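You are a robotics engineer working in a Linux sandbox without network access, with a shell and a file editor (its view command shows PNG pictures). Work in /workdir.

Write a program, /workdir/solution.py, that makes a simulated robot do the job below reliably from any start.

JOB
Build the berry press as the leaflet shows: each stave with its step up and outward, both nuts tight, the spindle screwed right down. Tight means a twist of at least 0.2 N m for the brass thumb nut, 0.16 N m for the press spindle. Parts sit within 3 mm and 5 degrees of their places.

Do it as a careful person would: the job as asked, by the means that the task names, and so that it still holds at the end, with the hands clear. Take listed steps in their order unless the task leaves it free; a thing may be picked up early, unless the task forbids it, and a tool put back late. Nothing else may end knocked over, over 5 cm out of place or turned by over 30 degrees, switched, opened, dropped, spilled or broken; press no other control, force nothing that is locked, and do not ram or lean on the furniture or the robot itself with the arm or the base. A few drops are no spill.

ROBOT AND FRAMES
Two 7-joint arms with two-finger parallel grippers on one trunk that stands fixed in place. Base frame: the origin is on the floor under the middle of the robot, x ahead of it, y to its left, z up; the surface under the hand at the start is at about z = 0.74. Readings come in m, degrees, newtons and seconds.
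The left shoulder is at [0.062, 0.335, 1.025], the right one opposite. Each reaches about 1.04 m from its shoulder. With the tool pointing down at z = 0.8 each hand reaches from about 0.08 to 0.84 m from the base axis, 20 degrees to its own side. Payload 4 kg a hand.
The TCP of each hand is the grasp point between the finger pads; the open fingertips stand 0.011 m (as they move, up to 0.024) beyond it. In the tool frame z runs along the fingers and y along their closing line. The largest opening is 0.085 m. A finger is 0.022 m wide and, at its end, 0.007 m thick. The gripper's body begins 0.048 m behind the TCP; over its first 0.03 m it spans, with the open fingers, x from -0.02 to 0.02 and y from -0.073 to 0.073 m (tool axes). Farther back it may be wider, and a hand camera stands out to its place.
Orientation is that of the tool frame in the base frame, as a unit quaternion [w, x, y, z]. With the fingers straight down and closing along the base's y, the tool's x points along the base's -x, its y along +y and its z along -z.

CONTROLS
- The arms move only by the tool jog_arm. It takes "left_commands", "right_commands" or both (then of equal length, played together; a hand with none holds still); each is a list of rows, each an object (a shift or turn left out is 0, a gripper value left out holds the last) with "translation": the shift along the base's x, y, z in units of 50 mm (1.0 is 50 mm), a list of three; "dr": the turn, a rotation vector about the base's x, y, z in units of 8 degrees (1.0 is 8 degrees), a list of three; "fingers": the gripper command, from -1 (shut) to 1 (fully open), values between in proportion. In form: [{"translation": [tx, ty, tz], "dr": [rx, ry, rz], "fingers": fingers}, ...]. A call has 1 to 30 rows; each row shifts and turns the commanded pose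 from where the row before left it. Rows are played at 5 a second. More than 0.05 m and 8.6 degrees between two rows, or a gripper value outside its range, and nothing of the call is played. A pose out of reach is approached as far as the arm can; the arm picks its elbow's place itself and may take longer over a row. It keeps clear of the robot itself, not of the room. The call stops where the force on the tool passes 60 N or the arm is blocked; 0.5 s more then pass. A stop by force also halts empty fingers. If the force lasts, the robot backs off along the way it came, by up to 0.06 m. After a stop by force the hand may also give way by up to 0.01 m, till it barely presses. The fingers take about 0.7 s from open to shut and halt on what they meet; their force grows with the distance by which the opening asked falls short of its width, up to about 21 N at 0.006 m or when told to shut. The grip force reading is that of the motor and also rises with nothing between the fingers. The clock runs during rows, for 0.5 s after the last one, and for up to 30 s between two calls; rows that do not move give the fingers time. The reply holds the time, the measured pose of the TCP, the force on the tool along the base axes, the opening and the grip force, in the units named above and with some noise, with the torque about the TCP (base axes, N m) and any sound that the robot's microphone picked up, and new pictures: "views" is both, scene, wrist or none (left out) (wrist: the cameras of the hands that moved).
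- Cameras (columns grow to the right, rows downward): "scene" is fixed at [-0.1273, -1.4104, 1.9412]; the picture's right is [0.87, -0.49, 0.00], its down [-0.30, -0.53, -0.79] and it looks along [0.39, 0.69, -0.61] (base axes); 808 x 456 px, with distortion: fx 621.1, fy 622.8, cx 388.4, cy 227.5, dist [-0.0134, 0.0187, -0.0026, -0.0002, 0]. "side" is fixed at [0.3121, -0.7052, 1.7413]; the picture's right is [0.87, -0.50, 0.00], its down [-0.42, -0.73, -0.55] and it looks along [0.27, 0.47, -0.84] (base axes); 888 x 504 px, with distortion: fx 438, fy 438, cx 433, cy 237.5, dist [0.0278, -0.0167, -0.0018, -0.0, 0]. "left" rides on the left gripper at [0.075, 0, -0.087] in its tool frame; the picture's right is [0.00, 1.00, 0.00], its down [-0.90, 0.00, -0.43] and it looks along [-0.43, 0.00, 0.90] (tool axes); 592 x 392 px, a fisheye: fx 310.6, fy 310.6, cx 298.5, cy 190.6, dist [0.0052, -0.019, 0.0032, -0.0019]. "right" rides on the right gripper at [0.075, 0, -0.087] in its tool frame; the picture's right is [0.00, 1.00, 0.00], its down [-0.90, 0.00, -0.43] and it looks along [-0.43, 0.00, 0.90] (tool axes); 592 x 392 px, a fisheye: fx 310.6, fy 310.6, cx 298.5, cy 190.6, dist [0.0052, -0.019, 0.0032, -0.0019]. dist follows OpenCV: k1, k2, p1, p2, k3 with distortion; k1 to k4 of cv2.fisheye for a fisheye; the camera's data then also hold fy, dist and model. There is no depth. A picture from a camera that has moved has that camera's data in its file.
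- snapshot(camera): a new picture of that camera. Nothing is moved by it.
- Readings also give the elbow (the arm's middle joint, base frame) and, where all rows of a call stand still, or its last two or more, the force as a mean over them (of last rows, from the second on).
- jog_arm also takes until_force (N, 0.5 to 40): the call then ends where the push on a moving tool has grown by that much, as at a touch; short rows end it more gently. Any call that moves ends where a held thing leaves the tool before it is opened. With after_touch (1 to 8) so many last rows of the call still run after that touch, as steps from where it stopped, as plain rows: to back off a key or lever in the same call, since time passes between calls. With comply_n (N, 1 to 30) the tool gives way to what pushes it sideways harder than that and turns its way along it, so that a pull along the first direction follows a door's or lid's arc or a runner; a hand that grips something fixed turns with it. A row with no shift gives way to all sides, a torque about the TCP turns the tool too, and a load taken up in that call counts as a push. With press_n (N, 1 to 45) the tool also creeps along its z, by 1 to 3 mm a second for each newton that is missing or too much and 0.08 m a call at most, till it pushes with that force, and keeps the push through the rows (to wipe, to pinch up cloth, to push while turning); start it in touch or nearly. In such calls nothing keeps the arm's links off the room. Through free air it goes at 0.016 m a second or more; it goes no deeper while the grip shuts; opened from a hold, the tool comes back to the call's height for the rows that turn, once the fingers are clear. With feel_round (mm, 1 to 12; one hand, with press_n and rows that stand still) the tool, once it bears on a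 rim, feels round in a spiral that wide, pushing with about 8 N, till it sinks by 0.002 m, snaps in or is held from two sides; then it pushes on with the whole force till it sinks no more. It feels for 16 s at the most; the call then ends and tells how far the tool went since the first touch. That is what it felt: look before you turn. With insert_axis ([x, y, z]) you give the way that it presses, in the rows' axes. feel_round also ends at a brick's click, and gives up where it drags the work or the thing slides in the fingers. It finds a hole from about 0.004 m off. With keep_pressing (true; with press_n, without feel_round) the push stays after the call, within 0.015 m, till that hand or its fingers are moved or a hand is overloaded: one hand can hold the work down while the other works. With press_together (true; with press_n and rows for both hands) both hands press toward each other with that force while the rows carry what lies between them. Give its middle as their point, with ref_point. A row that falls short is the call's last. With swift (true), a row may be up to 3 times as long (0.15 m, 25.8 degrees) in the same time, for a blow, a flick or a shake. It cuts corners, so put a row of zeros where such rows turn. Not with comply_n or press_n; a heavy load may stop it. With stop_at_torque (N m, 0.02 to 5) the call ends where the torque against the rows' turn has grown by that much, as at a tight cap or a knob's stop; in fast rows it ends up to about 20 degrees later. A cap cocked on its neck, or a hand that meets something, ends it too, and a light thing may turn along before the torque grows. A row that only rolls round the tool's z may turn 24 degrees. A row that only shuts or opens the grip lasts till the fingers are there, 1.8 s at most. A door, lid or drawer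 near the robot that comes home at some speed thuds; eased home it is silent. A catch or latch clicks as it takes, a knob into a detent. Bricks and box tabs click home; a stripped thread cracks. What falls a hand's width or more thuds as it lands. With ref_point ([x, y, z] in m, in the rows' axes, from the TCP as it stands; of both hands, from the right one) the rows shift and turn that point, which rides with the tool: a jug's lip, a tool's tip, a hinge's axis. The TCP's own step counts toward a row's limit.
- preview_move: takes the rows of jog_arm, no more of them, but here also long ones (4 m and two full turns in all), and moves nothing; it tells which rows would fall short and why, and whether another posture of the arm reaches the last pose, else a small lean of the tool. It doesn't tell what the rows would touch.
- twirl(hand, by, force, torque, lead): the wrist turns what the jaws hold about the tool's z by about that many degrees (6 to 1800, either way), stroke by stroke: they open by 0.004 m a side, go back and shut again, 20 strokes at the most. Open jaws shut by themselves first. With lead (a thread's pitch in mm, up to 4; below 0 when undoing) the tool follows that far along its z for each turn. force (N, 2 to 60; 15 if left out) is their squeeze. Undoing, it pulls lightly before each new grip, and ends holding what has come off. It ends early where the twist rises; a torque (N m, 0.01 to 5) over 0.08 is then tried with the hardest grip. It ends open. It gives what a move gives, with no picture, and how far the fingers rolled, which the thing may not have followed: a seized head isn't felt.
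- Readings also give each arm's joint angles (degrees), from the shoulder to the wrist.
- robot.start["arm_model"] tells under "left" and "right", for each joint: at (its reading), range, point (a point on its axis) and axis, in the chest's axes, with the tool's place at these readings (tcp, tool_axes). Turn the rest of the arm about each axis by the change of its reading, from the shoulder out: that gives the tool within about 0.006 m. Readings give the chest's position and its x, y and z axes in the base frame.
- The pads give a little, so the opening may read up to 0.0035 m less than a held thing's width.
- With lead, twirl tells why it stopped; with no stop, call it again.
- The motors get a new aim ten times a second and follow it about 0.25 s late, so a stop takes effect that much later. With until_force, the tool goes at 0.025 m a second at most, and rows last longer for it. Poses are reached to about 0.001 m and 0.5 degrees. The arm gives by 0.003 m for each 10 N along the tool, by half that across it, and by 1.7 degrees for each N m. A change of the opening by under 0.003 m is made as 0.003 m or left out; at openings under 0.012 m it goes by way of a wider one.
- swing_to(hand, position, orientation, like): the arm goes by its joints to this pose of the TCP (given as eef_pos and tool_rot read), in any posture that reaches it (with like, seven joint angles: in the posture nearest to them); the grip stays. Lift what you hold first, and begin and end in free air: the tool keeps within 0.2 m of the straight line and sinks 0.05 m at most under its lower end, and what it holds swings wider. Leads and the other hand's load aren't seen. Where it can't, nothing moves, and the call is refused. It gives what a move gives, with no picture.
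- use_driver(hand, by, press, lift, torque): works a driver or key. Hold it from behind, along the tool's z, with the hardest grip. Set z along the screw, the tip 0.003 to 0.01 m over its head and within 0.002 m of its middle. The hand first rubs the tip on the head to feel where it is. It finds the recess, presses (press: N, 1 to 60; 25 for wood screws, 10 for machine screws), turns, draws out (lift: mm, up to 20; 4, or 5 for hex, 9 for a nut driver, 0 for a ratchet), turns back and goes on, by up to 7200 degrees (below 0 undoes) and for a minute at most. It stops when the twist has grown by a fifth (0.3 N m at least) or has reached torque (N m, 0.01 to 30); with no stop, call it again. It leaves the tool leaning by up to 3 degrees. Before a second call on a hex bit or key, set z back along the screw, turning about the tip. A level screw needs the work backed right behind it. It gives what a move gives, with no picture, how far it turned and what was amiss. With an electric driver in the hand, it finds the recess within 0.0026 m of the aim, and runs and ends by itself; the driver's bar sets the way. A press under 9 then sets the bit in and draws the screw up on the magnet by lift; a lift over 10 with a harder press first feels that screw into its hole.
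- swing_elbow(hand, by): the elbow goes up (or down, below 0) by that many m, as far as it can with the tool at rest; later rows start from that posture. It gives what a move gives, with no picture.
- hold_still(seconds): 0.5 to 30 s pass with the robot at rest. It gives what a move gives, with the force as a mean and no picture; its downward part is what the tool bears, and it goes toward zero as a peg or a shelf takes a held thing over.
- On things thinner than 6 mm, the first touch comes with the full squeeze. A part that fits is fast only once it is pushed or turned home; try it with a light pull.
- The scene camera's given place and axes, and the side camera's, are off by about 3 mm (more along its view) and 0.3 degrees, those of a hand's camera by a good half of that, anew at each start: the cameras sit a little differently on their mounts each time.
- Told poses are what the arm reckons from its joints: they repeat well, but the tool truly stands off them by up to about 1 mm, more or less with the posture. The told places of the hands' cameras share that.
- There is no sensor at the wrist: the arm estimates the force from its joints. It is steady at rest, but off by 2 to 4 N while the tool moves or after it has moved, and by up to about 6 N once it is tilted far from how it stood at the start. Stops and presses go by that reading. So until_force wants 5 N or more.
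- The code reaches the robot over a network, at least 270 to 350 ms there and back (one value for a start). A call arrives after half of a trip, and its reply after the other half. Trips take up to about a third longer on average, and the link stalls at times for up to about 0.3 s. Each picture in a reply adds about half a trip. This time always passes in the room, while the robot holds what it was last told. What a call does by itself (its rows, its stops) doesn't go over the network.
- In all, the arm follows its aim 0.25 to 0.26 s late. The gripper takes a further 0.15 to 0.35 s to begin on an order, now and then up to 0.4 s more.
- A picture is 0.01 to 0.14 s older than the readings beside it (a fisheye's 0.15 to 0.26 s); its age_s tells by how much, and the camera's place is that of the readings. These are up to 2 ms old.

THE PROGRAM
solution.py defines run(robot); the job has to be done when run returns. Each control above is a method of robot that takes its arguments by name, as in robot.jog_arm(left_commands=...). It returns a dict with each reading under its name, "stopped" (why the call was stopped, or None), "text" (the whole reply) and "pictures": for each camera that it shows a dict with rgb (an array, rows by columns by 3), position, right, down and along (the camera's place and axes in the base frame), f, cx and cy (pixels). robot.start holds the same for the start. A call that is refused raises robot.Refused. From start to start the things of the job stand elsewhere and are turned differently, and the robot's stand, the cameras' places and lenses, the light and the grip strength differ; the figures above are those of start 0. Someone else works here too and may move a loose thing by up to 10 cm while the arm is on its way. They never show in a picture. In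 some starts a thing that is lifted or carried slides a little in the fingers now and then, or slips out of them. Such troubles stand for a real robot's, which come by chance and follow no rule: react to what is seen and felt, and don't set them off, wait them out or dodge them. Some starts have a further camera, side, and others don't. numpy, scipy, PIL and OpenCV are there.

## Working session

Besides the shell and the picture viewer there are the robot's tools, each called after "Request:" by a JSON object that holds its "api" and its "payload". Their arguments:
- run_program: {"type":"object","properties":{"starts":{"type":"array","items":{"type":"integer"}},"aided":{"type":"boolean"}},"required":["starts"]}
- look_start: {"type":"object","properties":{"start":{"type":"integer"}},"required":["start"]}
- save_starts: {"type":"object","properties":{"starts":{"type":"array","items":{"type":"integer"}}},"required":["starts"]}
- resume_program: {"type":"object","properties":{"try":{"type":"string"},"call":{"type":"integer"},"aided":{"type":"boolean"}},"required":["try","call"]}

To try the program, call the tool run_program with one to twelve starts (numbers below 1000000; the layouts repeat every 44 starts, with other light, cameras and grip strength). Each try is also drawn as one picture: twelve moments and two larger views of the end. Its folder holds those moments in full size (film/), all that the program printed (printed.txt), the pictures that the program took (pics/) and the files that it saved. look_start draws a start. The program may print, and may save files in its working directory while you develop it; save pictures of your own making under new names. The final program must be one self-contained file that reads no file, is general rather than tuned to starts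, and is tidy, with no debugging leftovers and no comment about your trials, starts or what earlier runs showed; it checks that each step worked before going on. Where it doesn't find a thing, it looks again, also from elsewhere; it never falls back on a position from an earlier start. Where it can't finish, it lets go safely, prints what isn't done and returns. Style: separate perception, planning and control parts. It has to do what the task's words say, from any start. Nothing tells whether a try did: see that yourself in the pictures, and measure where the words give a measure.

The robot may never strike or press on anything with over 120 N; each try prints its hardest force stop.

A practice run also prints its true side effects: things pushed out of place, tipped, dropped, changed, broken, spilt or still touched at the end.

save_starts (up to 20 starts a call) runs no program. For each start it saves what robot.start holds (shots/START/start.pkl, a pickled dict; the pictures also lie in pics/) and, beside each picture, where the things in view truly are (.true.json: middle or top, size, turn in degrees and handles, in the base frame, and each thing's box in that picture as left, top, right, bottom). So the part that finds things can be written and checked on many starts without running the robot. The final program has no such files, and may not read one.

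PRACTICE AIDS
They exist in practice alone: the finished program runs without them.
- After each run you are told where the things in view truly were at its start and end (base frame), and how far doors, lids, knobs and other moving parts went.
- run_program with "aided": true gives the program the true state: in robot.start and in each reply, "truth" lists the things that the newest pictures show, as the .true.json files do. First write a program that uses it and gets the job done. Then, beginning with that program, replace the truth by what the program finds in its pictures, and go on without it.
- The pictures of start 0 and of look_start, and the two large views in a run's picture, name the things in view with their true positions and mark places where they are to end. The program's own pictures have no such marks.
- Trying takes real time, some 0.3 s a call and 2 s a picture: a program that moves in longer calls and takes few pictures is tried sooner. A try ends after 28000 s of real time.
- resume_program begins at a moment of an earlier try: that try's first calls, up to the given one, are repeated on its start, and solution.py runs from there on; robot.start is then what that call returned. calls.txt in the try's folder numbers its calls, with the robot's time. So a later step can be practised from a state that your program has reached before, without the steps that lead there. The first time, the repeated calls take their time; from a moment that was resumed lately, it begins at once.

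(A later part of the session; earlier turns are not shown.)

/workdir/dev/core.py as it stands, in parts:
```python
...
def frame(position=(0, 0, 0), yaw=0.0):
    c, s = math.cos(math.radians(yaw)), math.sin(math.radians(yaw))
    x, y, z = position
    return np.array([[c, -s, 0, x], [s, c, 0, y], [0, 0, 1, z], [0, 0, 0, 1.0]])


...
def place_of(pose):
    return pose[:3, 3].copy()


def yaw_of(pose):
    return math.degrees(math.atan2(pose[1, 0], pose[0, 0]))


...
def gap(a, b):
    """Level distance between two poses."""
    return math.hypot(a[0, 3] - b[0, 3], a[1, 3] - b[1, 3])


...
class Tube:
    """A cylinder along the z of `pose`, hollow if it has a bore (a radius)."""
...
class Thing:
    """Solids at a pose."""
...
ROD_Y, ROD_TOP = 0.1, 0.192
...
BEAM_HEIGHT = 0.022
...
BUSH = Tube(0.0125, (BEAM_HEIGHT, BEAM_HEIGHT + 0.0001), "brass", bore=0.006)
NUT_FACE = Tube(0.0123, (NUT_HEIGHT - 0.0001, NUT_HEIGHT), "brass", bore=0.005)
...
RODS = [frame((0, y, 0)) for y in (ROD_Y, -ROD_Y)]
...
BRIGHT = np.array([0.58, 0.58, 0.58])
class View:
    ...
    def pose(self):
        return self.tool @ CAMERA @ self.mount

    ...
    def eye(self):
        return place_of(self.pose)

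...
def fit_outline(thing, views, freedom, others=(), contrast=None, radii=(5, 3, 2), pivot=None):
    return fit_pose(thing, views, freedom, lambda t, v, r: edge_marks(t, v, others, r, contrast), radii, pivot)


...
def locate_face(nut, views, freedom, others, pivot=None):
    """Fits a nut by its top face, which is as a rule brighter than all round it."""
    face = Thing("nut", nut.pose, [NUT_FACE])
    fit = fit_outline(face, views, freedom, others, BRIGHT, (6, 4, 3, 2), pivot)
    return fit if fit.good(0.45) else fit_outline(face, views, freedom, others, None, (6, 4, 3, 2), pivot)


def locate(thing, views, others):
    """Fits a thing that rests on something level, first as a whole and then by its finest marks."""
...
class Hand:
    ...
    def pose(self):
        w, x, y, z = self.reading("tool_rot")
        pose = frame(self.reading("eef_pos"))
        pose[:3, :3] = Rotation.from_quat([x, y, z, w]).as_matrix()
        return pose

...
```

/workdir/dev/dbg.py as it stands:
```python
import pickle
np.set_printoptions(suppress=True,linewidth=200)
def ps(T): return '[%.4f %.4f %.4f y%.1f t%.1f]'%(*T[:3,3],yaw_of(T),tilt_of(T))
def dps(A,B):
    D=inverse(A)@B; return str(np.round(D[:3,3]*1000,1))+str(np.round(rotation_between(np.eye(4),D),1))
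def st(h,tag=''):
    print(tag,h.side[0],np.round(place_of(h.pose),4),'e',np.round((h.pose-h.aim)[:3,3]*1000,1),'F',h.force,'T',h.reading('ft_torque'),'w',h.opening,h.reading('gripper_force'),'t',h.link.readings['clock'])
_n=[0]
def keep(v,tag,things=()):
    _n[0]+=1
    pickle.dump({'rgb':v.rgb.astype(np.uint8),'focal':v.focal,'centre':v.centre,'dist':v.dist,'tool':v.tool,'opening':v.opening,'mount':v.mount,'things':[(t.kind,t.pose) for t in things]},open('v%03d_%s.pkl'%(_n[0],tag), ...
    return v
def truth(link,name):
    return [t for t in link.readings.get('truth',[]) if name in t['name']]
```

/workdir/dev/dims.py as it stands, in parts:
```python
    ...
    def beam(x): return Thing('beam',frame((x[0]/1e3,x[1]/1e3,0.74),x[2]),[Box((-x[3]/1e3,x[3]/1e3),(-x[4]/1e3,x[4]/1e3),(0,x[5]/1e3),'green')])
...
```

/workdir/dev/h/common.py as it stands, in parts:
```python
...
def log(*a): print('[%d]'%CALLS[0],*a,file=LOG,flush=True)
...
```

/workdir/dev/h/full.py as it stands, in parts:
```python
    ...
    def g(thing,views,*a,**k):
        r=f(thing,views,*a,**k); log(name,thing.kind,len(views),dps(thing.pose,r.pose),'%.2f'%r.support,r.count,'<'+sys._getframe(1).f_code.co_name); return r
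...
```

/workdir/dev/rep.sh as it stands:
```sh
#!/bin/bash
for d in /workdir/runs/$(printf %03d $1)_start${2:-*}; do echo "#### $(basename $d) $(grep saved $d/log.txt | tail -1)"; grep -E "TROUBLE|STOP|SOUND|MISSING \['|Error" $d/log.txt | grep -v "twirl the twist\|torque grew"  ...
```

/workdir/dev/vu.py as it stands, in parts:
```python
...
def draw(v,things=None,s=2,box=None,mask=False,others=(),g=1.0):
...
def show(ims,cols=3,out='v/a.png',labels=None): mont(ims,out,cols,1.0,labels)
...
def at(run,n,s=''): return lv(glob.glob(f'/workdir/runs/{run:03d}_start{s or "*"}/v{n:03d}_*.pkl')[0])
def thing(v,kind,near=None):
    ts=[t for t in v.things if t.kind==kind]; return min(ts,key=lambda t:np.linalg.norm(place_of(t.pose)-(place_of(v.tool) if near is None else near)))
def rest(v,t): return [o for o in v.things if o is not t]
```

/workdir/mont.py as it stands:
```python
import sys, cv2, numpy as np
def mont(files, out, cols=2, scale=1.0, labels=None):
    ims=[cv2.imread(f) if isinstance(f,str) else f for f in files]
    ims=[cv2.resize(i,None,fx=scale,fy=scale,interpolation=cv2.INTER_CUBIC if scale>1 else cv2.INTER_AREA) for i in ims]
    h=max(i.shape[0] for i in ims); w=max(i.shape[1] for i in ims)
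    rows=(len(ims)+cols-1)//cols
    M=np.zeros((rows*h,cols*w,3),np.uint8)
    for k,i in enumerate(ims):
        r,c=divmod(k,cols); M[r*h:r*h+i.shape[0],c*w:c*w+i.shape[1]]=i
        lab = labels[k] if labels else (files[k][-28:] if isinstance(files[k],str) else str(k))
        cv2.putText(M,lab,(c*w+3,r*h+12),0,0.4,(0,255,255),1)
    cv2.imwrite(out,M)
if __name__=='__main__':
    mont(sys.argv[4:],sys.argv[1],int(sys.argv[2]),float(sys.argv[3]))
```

```bash
cd /workdir; N=12 W=135 dev/rep.sh 56
```

```text
#### 056_start10 [1204] saved 24 clock 2461.2 real 1320
[827] TROUBLE the post 2 does not go all the way down  go fit_post insert bottom_out
[954] TROUBLE the nut 1 is not seen where it was < start_nut obtain take reach_for measure
#### 056_start11 [525] saved 12 clock 1068.1 real 588
[50] TROUBLE the fingers met something on the way to the beam < go place_base set_aside take reach_for
[157] TROUBLE there is no free way for the hand < obtain use park travel route
[295] STOP jog_arm stopped in row 11 (right hand): the held thing left the tool
[295] SOUND ['heard: thud']
[295] TROUBLE the right hand stopped in row 11 (right hand): the held thing left the tool < fit_stave seat line_up travel move
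[322] survey  MISSING ['stave 2']
[525] TROUBLE no loose stave has been found  go fit_stave nearest
[551] survey  MISSING ['stave 2']
[551] TROUBLE no loose stave has been found  go fit_stave nearest
[580] survey  MISSING ['stave 2']
[580] TROUBLE no loose stave has been found  go fit_stave nearest
[608] survey  MISSING ['stave 2']
#### 056_start12 [375] saved 13 clock 727.6 real 447
[452] TROUBLE the hoop does not go all the way down  go fit_hoop drop_in
[479] TROUBLE no hand can move the hoop < go fit_hoop obtain set_aside plan_move
[507] TROUBLE no hand can move the hoop < go fit_hoop obtain set_aside plan_move
[535] TROUBLE no hand can move the hoop < go fit_hoop obtain set_aside plan_move
[562] TROUBLE no hand can move the hoop < go fit_hoop obtain set_aside plan_move
[589] TROUBLE no hand can move the hoop < go fit_hoop obtain set_aside plan_move
[617] TROUBLE no hand can move the hoop < go fit_hoop obtain set_aside plan_move
[644] TROUBLE no hand can move the hoop < go fit_hoop obtain set_aside plan_move
[644] TROUBLE it failed 8 times 
#### 056_start15 [651] saved 20 clock 1409.5 real 797
[679] TROUBLE the nut 2 is not seen on its thread  go start_nut measure_on_thread
[706] survey  MISSING ['nut 2']
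[706] TROUBLE no loose nut has been found  go start_nut nearest
[733] survey  MISSING ['nut 2']
[733] TROUBLE no loose nut has been found  go start_nut nearest
[761] survey  MISSING ['nut 2']
[761] TROUBLE no loose nut has been found  go start_nut nearest
[788] survey  MISSING ['nut 2']
[788] TROUBLE no loose nut has been found  go start_nut nearest
[815] survey  MISSING ['nut 2']
[815] TROUBLE no loose nut has been found  go start_nut nearest
[843] survey  MISSING ['nut 2']
#### 056_start20 [823] saved 24 clock 1958.6 real 1129
[47] TROUBLE the beam is not seen where it was < place_base set_aside take reach_for measure
#### 056_start22 [566] saved 8 clock 1079.8 real 592
[56] STOP jog_arm stopped in row 6 (left hand): the held thing left the tool
[56] SOUND ['heard: thud']
[56] TROUBLE the left hand stopped in row 6 (left hand): the held thing left the tool < place_base set_aside set_down travel move
[353] TROUBLE the stave 5 does not go into its place  go fit_stave seat
[578] STOP jog_arm stopped in row 9 (right hand): the held thing left the tool
[578] SOUND ['heard: thud, thud']
[578] TROUBLE the right hand stopped in row 9 (right hand): the held thing left the tool < obtain set_aside set_down travel move
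[608] TROUBLE the stave 10 is not seen where it was < obtain set_aside take reach_for measure
[638] TROUBLE the stave 10 is not seen where it was < obtain set_aside take reach_for measure
[696] STOP jog_arm stopped in row 15 (right hand): the held thing left the tool
[696] SOUND ['heard: thud']
[696] TROUBLE the right hand stopped in row 15 (right hand): the held thing left the tool < fit_stave seat line_up travel move
#### 056_start27 [493] saved 12 clock 1000.5 real 583
[156] STOP jog_arm stopped in row 12 (right hand): the held thing left the tool
[156] SOUND ['heard: thud']
[156] TROUBLE the right hand stopped in row 12 (right hand): the held thing left the tool < fit_stave seat line_up travel move
[183] survey  MISSING ['stave 5']
[353] STOP jog_arm stopped in row 17 (right hand): the held thing left the tool
[353] SOUND ['heard: thud']
[353] TROUBLE the right hand stopped in row 17 (right hand): the held thing left the tool < fit_stave seat line_up travel move
[380] survey  MISSING ['stave 9']
[493] TROUBLE no loose stave has been found  go fit_stave nearest
[521] survey  MISSING ['stave 9']
[521] TROUBLE no loose stave has been found  go fit_stave nearest
[548] survey  MISSING ['stave 9']
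#### 056_start30 [670] saved 18 clock 1248.7 real 669
[715] TROUBLE the nut 1 is not seen on its thread  go start_nut measure_on_thread
[742] survey  MISSING ['nut 1']
[776] SOUND ['heard: thud']
[777] SOUND ['heard: thud, thud']
[778] TROUBLE the nut 2 is not seen on its thread  go start_nut measure_on_thread
[805] survey  MISSING ['nut 1', 'nut 2']
[805] TROUBLE no loose nut has been found  go start_nut nearest
[833] survey  MISSING ['nut 1', 'nut 2']
[833] TROUBLE no loose nut has been found  go start_nut nearest
[860] survey  MISSING ['nut 1', 'nut 2']
[860] TROUBLE no loose nut has been found  go start_nut nearest
[887] survey  MISSING ['nut 1', 'nut 2']
#### 056_start4 [82] saved 1 clock 211.4 real 231
[88] TROUBLE the base is not seen where it was < go fit_pan insert obtain measure
[120] TROUBLE the base is not seen where it was < go fit_pan insert obtain measure
[152] TROUBLE the base is not seen where it was < go fit_pan insert obtain measure
[184] TROUBLE the base is not seen where it was < go fit_pan insert obtain measure
[215] TROUBLE the base is not seen where it was < go fit_pan insert obtain measure
[247] TROUBLE the base is not seen where it was < go fit_pan insert obtain measure
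[279] TROUBLE the base is not seen where it was < go fit_pan insert obtain measure
[311] TROUBLE the base is not seen where it was < go fit_pan insert obtain measure
[311] TROUBLE it failed 8 times 
#### 056_start6 [906] saved 22 clock 1959.8 real 1109
[555] TROUBLE the stave 6 does not go into its place  go fit_stave seat
[916] TROUBLE the left hand falls short of its aim < obtain take reach_for travel move
[955] TROUBLE the left hand falls short of its aim < obtain take reach_for travel move
[994] TROUBLE the left hand falls short of its aim < obtain take reach_for travel move
[1031] TROUBLE the left hand falls short of its aim < obtain take reach_for travel move
[1069] TROUBLE the left hand falls short of its aim < obtain take reach_for travel move
[1108] TROUBLE the left hand falls short of its aim < obtain take reach_for travel move
[1145] TROUBLE the left hand falls short of its aim < obtain take reach_for travel move
[1183] TROUBLE the left hand falls short of its aim < obtain take reach_for travel move
[1183] TROUBLE it failed 8 times 
#### 056_start7 [1275] saved 24 clock 2619.0 real 1418
[726] TROUBLE the post 1 does not go into its place  go fit_post insert seat
[879] TROUBLE the post 1 does not go into its place  go fit_post insert seat
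#### 056_start8 [380] saved 13 clock 779.7 real 482
[91] STOP jog_arm stopped in row 3 (left hand): the held thing left the tool
[91] TROUBLE the left hand stopped in row 3 (left hand): the held thing left the tool < fit_pan insert obtain take move
[442] TROUBLE the hoop does not go all the way down  go fit_hoop drop_in
[469] TROUBLE no hand can move the hoop < go fit_hoop obtain set_aside plan_move
[496] TROUBLE no hand can move the hoop < go fit_hoop obtain set_aside plan_move
[523] TROUBLE no hand can move the hoop < go fit_hoop obtain set_aside plan_move
[550] TROUBLE no hand can move the hoop < go fit_hoop obtain set_aside plan_move
[578] TROUBLE no hand can move the hoop < go fit_hoop obtain set_aside plan_move
[605] TROUBLE no hand can move the hoop < go fit_hoop obtain set_aside plan_move
[632] TROUBLE no hand can move the hoop < go fit_hoop obtain set_aside plan_move
[632] TROUBLE it failed 8 times 
```

```bash
cd /workdir
for s in 7 11 15 20 30 6 8 10 12; do echo "$s: $(grep 'locate_hanging' runs/056_start$s/log.txt | sed 's/locate_hanging//; s/<drop_in//' | head -3| tr '\n' ' ')"; done; ./lg 56:4 60 90 | grep -v TRUTH
```

```text
7: [571]  hoop 2 [-2.   2.2  0.4][10.4 12.2 -0. ] 0.55 468  [580]  hoop 2 [-2.1  0.7 -3.6][-1.1  3.6  0. ] 0.60 394  [1009]  beam 2 [-0.5 -0.5 -1.8][-0.  -0.1 -0.2] 0.77 557  
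11: 
15: [468]  hoop 2 [-2.5  1.9  1.1][10.6 11.1  0. ] 0.63 463  [477]  hoop 2 [-1.9  0.9 -1.8][ 7.  8. -0.] 0.58 464  [486]  hoop 2 [-2.1  0.2 -4. ][2.8 5.3 0. ] 0.62 435  
20: [462]  hoop 2 [ 1.2  0.  -4.2][ 2.9 -0.4 -0. ] 0.59 391  [585]  beam 2 [ 0.1  0.4 -1. ][ 2.  -0.  -0.1] 0.75 554  
30: [533]  hoop 2 [ 1.1  0.8 -0.3][ -4.  -11.6  -0. ] 0.60 483  [542]  hoop 2 [1.9 0.8 0.4][  1.5 -14.7  -0. ] 0.58 476  [551]  hoop 2 [ 1.4  1.7 -4.6][ 1.4 -2.6  0. ] 0.62 420  
6: [637]  hoop 2 [ 0.7 -0.1 -1.2][  8.2 -10.2  -0. ] 0.59 484  [646]  hoop 2 [ 0.6 -0.2 -2.2][ 8.8 -9.6  0. ] 0.65 481  [655]  hoop 2 [ 1.5  0.2 -2.8][ 3.1 -6.3  0. ] 0.71 467  
8: [411]  hoop 2 [-2.4  1.  -2.7][11.7 -0.2  0. ] 0.55 471  [420]  hoop 2 [-2.8  1.1 -3.6][10.7 -1.   0. ] 0.57 451  [429]  hoop 2 [-2.6  1.1 -3.1][11.3 -0.7  0. ] 0.53 454  
10: [746]  hoop 2 [ 0.7 -1.   0.6][  1.3 -11.9  -0. ] 0.59 482  [755]  hoop 2 [ 0.5 -1.4  0.4][  3.5 -10.9  -0. ] 0.56 474  [764]  hoop 2 [ 0.3 -1.1 -0.2][  3.8 -10.1   0. ] 0.58 474  
12: [421]  hoop 2 [ 1.3  1.  -0.2][11.8  0.9 -0. ] 0.54 478  [430]  hoop 2 [ 0.9  1.1 -1.6][11.8  1.1  0. ] 0.59 477  [439]  hoop 2 [ 1.   0.5 -1.1][11.1  0.5  0. ] 0.63 476  
[61] locate base 1 [-0.1 -0.2  0. ][0.  0.  0.1] 0.57 642 <measure
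[67] touch [  2.3  -5.2 -21.3] False went -21.1 [0.4711 -0.1453 0.9115 y-66.4 t165.2] [-0.1 -0.7  1.5]
[74] touch [  5.2   2.3 -21.3] False went -20.9 [0.6707 -0.1667 0.9115 y24.0 t165.0] [-0.2 -0.8  1.8]
[82] saved 1 clock 211.4 real 231
[82] == step 2 the pan
[88] locate base 2 [-1.6  1.9  0. ][ 0.   0.  -0.3] 0.38 1083 <measure
[88] TROUBLE the base is not seen where it was < go fit_pan insert obtain measure
[89] touch [0. 0. 0.] False went 0.0 [0.2405 0.4987 1.0815 y45.0 t179.8] [0.7 0.3 0.3]
[90] touch [0. 0. 0.] False went 0.0 [0.4355 -0.0995 1.0382 y78.4 t179.8] [-0.6  0.9  0.3]
```

```bash
cd /workdir/dev && cat > t1.py <<'EOF'
from vu import *
ims=[]
for s,ns in ((12,(419,421)),(8,(409,411))):
    for n in ns:
        v=at(56,n,s); t=thing(v,'hoop'); ims.append(draw(v,[t],3,(place_of(t.pose),85,75),others=rest(v,t)))
show(ims,2)
EOF
python3 t1.py; cd ..; grep -h TRUTH runs/056_start{7,10,15,6}/log.txt | grep -o "('green hoop', [^)]*)" | uniq | head -20
```

```text
('green hoop', [0.776, 0.371, 0.748], 33.0, 0)
('green hoop', [0.531, -0.02, 0.855], -93.0, 0)
('green hoop', [0.866, 0.296, 0.748], -33.0, 0)
('green hoop', [0.498, 0.021, 0.855], -24.0, 0)
('green hoop', [0.773, 0.423, 0.748], 26.0, 0)
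('green hoop', [0.492, -0.021, 0.855], -102.0, 0)
('green hoop', [0.426, 0.401, 0.748], 94.0, 0)
('green hoop', [0.462, -0.001, 0.855], 36.0, 0)
('green hoop', [0.462, 0.0, 0.855], 36.0, 0)
```

View /workdir/v/a.png

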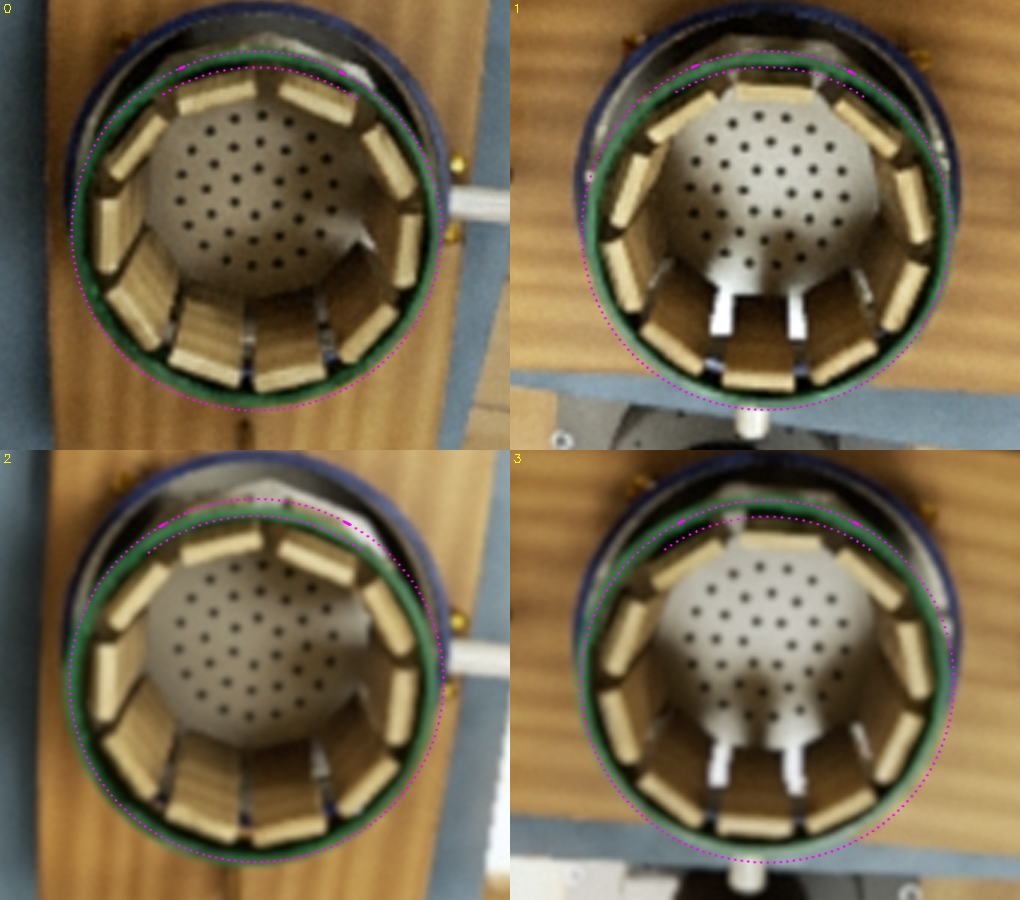

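```bash
cd /workdir/dev && cat > t1.py <<'EOF'
from vu import *
ims=[]
for n in (86,88):
    v=at(56,n,4); t=thing(v,'base'); ims.append(draw(v,[t],1.0,others=rest(v,t)))
show(ims,2)
EOF
python3 t1.py; cd ..; for s in 4 7 11 15 20 22 27 30 6 8 10 12; do echo "$s: $(grep 'locate base' runs/056_start$s/log.txt | awk '{printf "%s:%s ", $4,$(NF-2)}')"; done; ./lg 56:15 660 680; ./lg 56:30 690 716; ./lg 56:30 760 779
```

```text
4: 2:0.67 1:0.57 2:0.38 2:0.38 2:0.39 2:0.39 2:0.39 2:0.38 2:0.38 2:0.40 
7: 2:0.70 1:0.65 2:0.55 1:0.62 2:0.55 2:0.60 1:0.95 1:0.72 1:0.68 1:0.74 2:0.59 1:0.95 1:0.67 1:0.69 1:0.71 2:0.58 1:0.72 1:0.70 2:0.61 1:0.61 2:0.79 1:0.95 2:0.92 1:0.96 2:0.96 1:0.88 
11: 2:0.66 2:0.66 1:0.59 2:0.65 1:0.70 2:0.66 2:0.66 1:0.69 2:0.68 
15: 2:0.60 1:0.50 2:0.66 1:0.76 2:0.64 2:0.63 1:0.78 2:0.57 1:0.59 2:0.83 1:0.95 2:0.95 1:0.86 2:0.93 1:0.88 
20: 2:0.67 2:0.69 1:0.60 2:0.68 1:0.81 2:0.63 2:0.64 1:0.78 2:0.61 1:0.80 2:0.82 1:0.94 2:0.95 1:0.94 2:0.89 1:0.88 
22: 2:0.59 2:0.58 1:0.58 2:0.62 1:0.48 2:0.64 
27: 2:0.59 1:0.58 2:0.61 1:0.39 2:0.56 
30: 2:0.68 1:0.62 2:0.53 1:0.72 2:0.50 2:0.60 1:0.83 2:0.53 1:0.87 2:0.79 1:0.92 2:0.94 1:0.94 2:0.92 1:0.93 1:0.92 
6: 2:0.71 1:0.63 2:0.65 1:0.78 1:0.79 2:0.63 2:0.59 1:0.73 2:0.60 1:0.58 2:0.81 1:0.97 2:0.93 1:0.91 2:0.87 1:0.83 
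8: 2:0.69 1:0.65 2:0.66 2:0.61 1:0.70 2:0.66 
10: 2:0.68 1:0.68 2:0.60 1:0.80 2:0.63 2:0.63 1:0.54 2:0.62 2:0.65 1:0.73 2:0.63 1:0.94 2:0.58 1:0.78 2:0.84 1:0.96 2:0.91 2:0.90 1:0.85 2:0.87 1:0.75 
12: 2:0.71 1:0.61 2:0.66 1:0.78 2:0.65 
[665] touch [  0.   0. -22.] False went -22.3 [0.5357 -0.2497 0.7659 y0.7 t179.7] [ 1.  -0.6  2. ]
[665] grip nut 2 right [0.5357 -0.2494 0.7659 y0.6 t180.0] lean0
[666] opening 0.024
[668] locate_held nut 1 [-0.7 -0.6  0.1][-0. -0. -0.] 1.00 63 <measure_load
[670] locate_held nut 1 [-0.1 -0.   0. ][-0.  0. -0.] 0.78 63 <measure_load
[670] locate base 1 [ 0.1 -0.   0. ][ 0.   0.  -0.2] 0.88 231 <line_up
[676] touch [ -0.  -0. -18.] True went -3.8 [0.5026 0.0777 0.9321 y22.9 t0.2] [-0.1 -1.2  3.4]
[679] locate_on_axis nut 1 [-0.3 -0.1 -4.6][ 0.  0. -0.] 0.20 94 <measure_on_thread
[679] TROUBLE the nut 2 is not seen on its thread  go start_nut measure_on_thread
[680] touch [0. 0. 0.] False went 0.0 [0.2394 0.4992 1.0797 y44.7 t179.7] [0.  1.1 0.9]
[692] locate base 2 [-0.3 -1.3  0. ][0.  0.  0.1] 0.94 401 <measure
[695] locate nut 1 [-0.  -1.6  0. ][ 0.   0.  -2.1] 1.00 89 <measure
[701] touch [  0.   0. -22.] False went -21.4 [0.5795 -0.2907 0.7665 y-1.7 t179.7] [0.2 0.3 1.2]
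[701] grip nut 1 right [0.5790 -0.2907 0.7662 y-2.1 t180.0] lean0
[702] opening 0.024
[704] locate_held nut 1 [-0.2  0.6  0.1][-0.  0.  0.] 1.00 63 <measure_load
[706] locate_held nut 1 [-0.1  0.1 -0.1][-0. -0. -0.] 0.91 64 <measure_load
[706] locate base 1 [0.1 0.1 0. ][0. 0. 0.] 0.94 162 <line_up
[712] touch [ -0.  -0. -18.] True went -3.7 [0.4747 -0.1418 0.9317 y115.7 t0.2] [ 0.1 -0.5  1. ]
[715] locate_on_axis nut 1 [ 0.2 -0.2  1.4][ 0.  0. -0.] 0.26 94 <measure_on_thread
[715] TROUBLE the nut 1 is not seen on its thread  go start_nut measure_on_thread
[716] touch [0. 0. 0.] False went 0.0 [0.2401 0.4995 1.0809 y44.9 t179.7] [-1.4 -2.4  0.8]
[763] touch [ -0.  -0. -18.] True went -3.4 [0.4751 -0.1422 0.9328 y26.1 t0.2] [-0.6  0.1  0.9]
[766] locate_on_axis nut 1 [-2.8  0.2  5.1][0. 0. 0.] 0.54 94 <measure_on_thread
[766] grip nut 2 right [0.4746 -0.1416 0.9592 y25.8 t180.0] lean0
[767] opening 0.024
[770] locate_held nut 1 [-2.8 -0.3  0.1][ 0.  0. -0.] 0.45 64 <measure_load
[770] locate base 1 [0.5 0.  0. ][0. 0. 0.] 0.92 171 <line_up
[775] touch [ -0.  -0. -18.] True went 0.0 [0.4761 -0.1421 0.9357 y26.1 t0.2] [-1.2  0.3 -0.1]
[776] SOUND ['heard: thud']
[777] SOUND ['heard: thud, thud']
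[778] locate_on_axis nut 1 [-0.6 -0.3  2.6][0. 0. 0.] 0.24 94 <measure_on_thread
[778] TROUBLE the nut 2 is not seen on its thread  go start_nut measure_on_thread
[779] touch [0. 0. 0.] False went 0.0 [0.2400 0.4999 1.0801 y45.0 t179.7] [-2.1 -1.   1.4]
```

View /workdir/v/a.png

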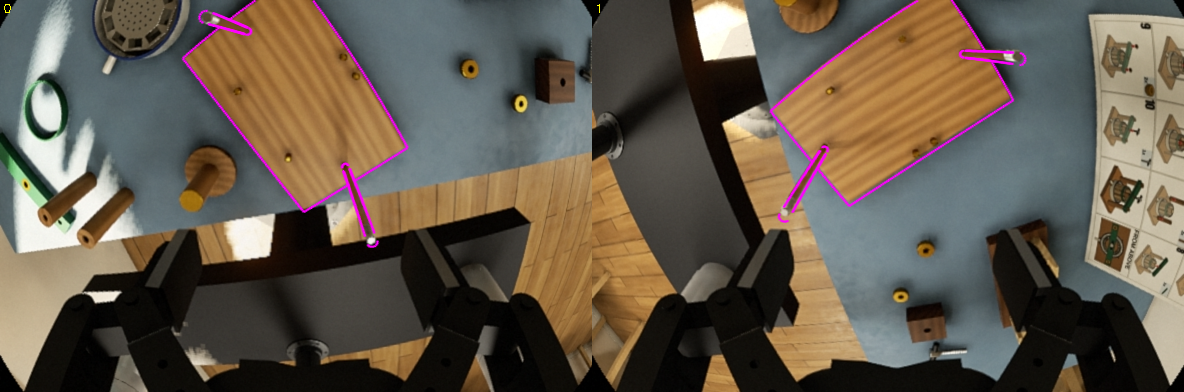

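```bash
cd /workdir/dev && cat > t1.py <<'EOF'
from vu import *
for n in (86,88):
    v=at(56,n,4); t=thing(v,'base'); f=locate(t,[v],rest(v,t)); print(v.name[-10:],dps(np.eye(4),v.mount),dps(t.pose,f.pose),f.support)
ims=[]
for s,ns in ((15,(670,679)),(30,(706,715,766,770))):
    for n in ns:
        v=at(56,n,s); t=thing(v,'nut'); ims.append(draw(v,[Thing('nut',t.pose,[NUT_FACE])],2.5,(place_of(t.pose),70,60)))
show(ims,3)
EOF
python3 t1.py
```

```text
v086_r.pkl [0. 0. 0.][0. 0. 0.] [-0.5  1.5  0. ][0.  0.  0.2] 0.38691588785046727
v088_r.pkl [0. 0. 0.][0. 0. 0.] [-2.1 -0.3  0. ][0.  0.  0.3] 0.4562043795620438
```

View /workdir/v/a.png

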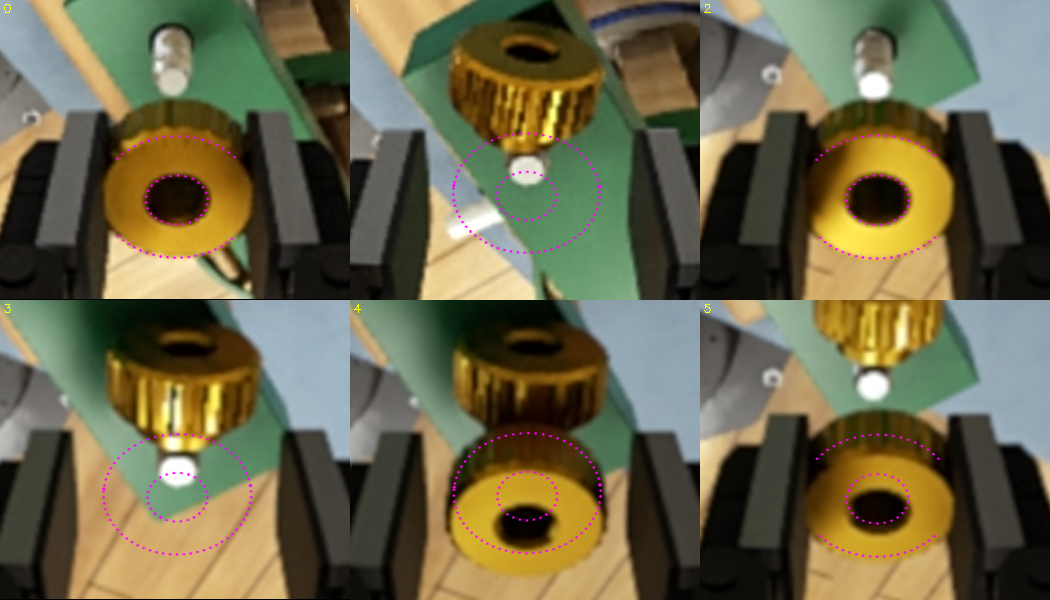

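```bash
cd /workdir/dev && cat > t1.py <<'EOF'
from vu import *
import re
ims=[]
for run,s in ((56,15),(56,30),(56,7),(56,20),(56,10),(56,6),(49,1),(49,2),(49,3)):
    L=open(f'runs/{run:03d}_start{s}/log.txt').read().split('\n')
    for i,l in enumerate(L):
        m=re.match(r'\[(\d+)\] touch \[ *-?0\. +-?0\. +-18\.\] (\w+) went (\S+) \[(\S+) (\S+) (\S+)',l)
        if not m: continue
        n=int(re.match(r'\[(\d+)',[x for x in L[:i] if '<line_up' in x][-1])[1])
        v=at(run,n,s); t=thing(v,'nut'); b=thing(v,'base'); rod=min((b.pose@r for r in RODS),key=lambda p:gap(p,t.pose))
        piv=frame(place_of(t.pose),yaw_of(v.tool))
        f=locate_face(t,[v],(.002,.002,.0005,0,0,0),(),piv); g=locate_face(t,[v],(.003,.003,.004,0,0,0),(),piv)
        R=Thing('rod',rod,[Tube(0.003,(ROD_TOP-.0001,ROD_TOP),'steel')]); r=fit_outline(R,[v],(.002,.002,0,0,0,0),(),BRIGHT,(4,3,2),frame(place_of(rod),yaw_of(v.tool)))
        d=lambda A,B:np.round(frame(yaw=-yaw_of(v.tool))[:3,:3]@(place_of(B)-place_of(A))*1000,1)
        after=[x for x in L[i:] if 'locate_on_axis' in x][0]
        print(s,n,v.name[-5],'touch z',m[6],'xy',d(rod,frame((float(m[4]),float(m[5]),rod[2,3])))[:2],'face',d(t.pose,f.pose),'zfree',d(t.pose,g.pose),'rod',d(rod,r.pose)[:2],'%.2f'%r.support,'after',after.split(']')[1].split('[')[1],after.split()[-3])
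EOF
python3 t1.py
```

```text
15 619 r touch z 0.9207 xy [-0.7  0.1] face [-0.  -0.1 -0.1] zfree [-1.1  0.1 -1.8] rod [-0.6  0.1] 0.95 after -2.3  0.1 -0.4 0.79
15 670 r touch z 0.9321 xy [ 0.2 -0.4] face [-0.1  0.   0. ] zfree [ 4.  -0.1  4.9] rod [-0.2 -0.3] 1.00 after -0.3 -0.1 -4.6 0.20
30 706 r touch z 0.9317 xy [ 0.2 -0.3] face [-0.1 -0.1 -0.1] zfree [-0.7 -0.2 -1. ] rod [-0.3 -0.4] 1.00 after  0.2 -0.2  1.4 0.26
30 758 r touch z 0.9328 xy [ 0.3 -0.1] face [-0.1 -0.2 -0.1] zfree [-0.7 -0.3 -1. ] rod [-0.1  0.3] 1.00 after -2.8  0.2  5.1 0.54
30 770 r touch z 0.9357 xy [ 1.3 -0.5] face [-2.2 -0.4  0.1] zfree [-3.6 -0.3 -0.9] rod [-0.6  0.5] 1.00 after -0.6 -0.3  2.6 0.24
7 1029 r touch z 0.9309 xy [-0.7  0. ] face [ 0.   0.3 -0.1] zfree [-0.8  0.  -1.2] rod [-0.8 -0.2] 1.00 after -2.4 -0.4 -5.8 0.93
7 1083 r touch z 0.9212 xy [-0.8  0.4] face [ 0.   0.2 -0.1] zfree [-0.4  0.2 -0.7] rod [0.3 0.1] 1.00 after -1.4  0.2 -0.5 0.88
20 604 r touch z 0.9312 xy [-0.3 -0.5] face [-0.   0.2 -0.1] zfree [-0.8  0.  -1.2] rod [-0.5 -0.5] 1.00 after -2.1 -0.7 -5.9 0.94
20 642 r touch z 0.9212 xy [-1.7  0. ] face [-0.2  0.1 -0. ] zfree [ 3.2 -0.1  3.5] rod [-0.7 -0. ] 1.00 after -1.8 -0.2 -0.8 0.61
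10 996 r touch z 0.9313 xy [ 0.3 -0. ] face [ 0.1 -0.2  0. ] zfree [ 0.4 -0.2  0.6] rod [-0.9 -0.6] 1.00 after -2.9 -0.9 -6.5 0.70
10 1047 r touch z 0.9309 xy [-0.7 -0.9] face [-0.1 -0.2 -0. ] zfree [-1.  -0.3 -1.3] rod [-0.3 -1. ] 1.00 after -1.5 -1.3 -5.2 0.86
6 795 r touch z 0.9310 xy [0.1 0.2] face [ 0.1 -0.   0. ] zfree [ 0.7 -0.   1. ] rod [-0. -0.] 1.00 after -1.4  0.3 -5.5 0.68
6 857 r touch z 0.9208 xy [-0.8 -0.1] face [-0.   0.2 -0.1] zfree [-0.6  0.2 -1. ] rod [0.1 0.3] 1.00 after -1.1 -0.4  0.1 0.90
1 666 r touch z 0.9308 xy [-0.5 -0.1] face [-1.1 -0.4  0.1] zfree [-2.4 -0.3 -2.3] rod [-0.7 -0.5] 1.00 after  0.3 -0.4 -2.1 0.69
2 707 l touch z 0.9214 xy [-0.   0.6] face [-0.9 -0.   0.1] zfree [ 3.2 -0.1  4.7] rod [-0.1  0.6] 1.00 after 0.2 0.2 1.2 0.62
2 842 r touch z 0.9212 xy [-0.6 -0.1] face [-0.8 -0.3  0.1] zfree [ 3.4 -0.3  4.6] rod [-0.2 -0.5] 1.00 after  0.  -0.2  1.8 0.53
3 807 r touch z 0.9302 xy [-1.1 -0.3] face [-0.7 -0.1 -0.1] zfree [-1.3 -0.1 -0.7] rod [-1.  -0.5] 1.00 after  0.3 -0.4  1.9 0.62
3 872 r touch z 0.9303 xy [-0.6 -0.2] face [-1.  -0.2 -0.1] zfree [-1.8 -0.2 -1.1] rod [-0.9 -0.5] 1.00 after  0.1 -0.6 -1.7 0.62
3 1169 r touch z 0.9212 xy [-0.8 -0. ] face [-0.7 -0.2 -0. ] zfree [-0.8 -0.2 -0.2] rod [-0.4 -0.2] 1.00 after  0.1 -0.5  2.6 0.51
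```

```bash
cd /workdir/dev && cat > t1.py <<'EOF'
from vu import *
import re
def face(R,h): return [Tube(R,(h-.0001,h),'brass',bore=.005)]
for run,s in ((56,7),(56,20),(56,10),(56,6),(49,2),(49,3)):
    L=open(f'runs/{run:03d}_start{s}/log.txt').read().split('\n')
    i=[k for k,l in enumerate(L) if '== step 23' in l][0]; n0=int(re.match(r'\[(\d+)',L[i])[1])
    n=int(re.match(r'\[(\d+)',[l for l in L[i:] if 'locate beam 2' in l][0])[1])
    vs=[at(run,n-2,s),at(run,n,s)]; v=vs[1]
    out=[]
    for t in [t for t in v.things if t.kind=='nut']:
        for R in (.0118,.0123):
            f=max((fit_outline(Thing('nut',frame((*t.pose[:2,3],z)),face(R,0)),vs,(.003,.003,.005,0,0,0),(),BRIGHT,(4,3,2)) for z in (.927,.931)),key=lambda f:f.support)
            out.append('R%.1f top %.4f %.2f/%d'%(R*1000,f.pose[2,3],f.support,f.count))
    b=thing(v,'beam'); f=fit_outline(Thing('beam',b.pose,[BUSH]),vs,(.003,.003,.004,0,0,0),(),None,(4,3,2))
    print(s,out,'bush top %.4f'%(f.pose[2,3]+BEAM_HEIGHT))
ims=[]
for run,s,n in ((56,30,715),(56,15,679)):
    v=at(run,n,s); t=thing(v,'nut'); ims.append(draw(v,[],5,(place_of(t.pose)+.012*v.tool[:3,0],50,55)))
show(ims,2)
EOF
python3 t1.py
```

```text
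7 ['R11.8 top 0.9319 0.55/121', 'R12.3 top 0.9285 0.70/123', 'R11.8 top 0.9276 0.59/92', 'R12.3 top 0.9274 0.73/94'] bush top 0.9113
20 ['R11.8 top 0.9322 0.56/120', 'R12.3 top 0.9293 0.72/123', 'R11.8 top 0.9297 0.61/96', 'R12.3 top 0.9300 0.78/96'] bush top 0.9124
10 ['R11.8 top 0.9349 0.49/125', 'R12.3 top 0.9330 0.55/128', 'R11.8 top 0.9309 0.52/96', 'R12.3 top 0.9303 0.67/97'] bush top 0.9130
6 ['R11.8 top 0.9296 0.48/94', 'R12.3 top 0.9313 0.64/96', 'R11.8 top 0.9272 0.37/118', 'R12.3 top 0.9290 0.48/122'] bush top 0.9136
2 ['R11.8 top 0.9305 0.37/121', 'R12.3 top 0.9276 0.55/123', 'R11.8 top 0.9292 0.67/95', 'R12.3 top 0.9291 0.82/97'] bush top 0.9115
3 ['R11.8 top 0.9292 0.62/88', 'R12.3 top 0.9290 0.67/88', 'R11.8 top 0.9264 0.45/119', 'R12.3 top 0.9264 0.59/122'] bush top 0.9138
```

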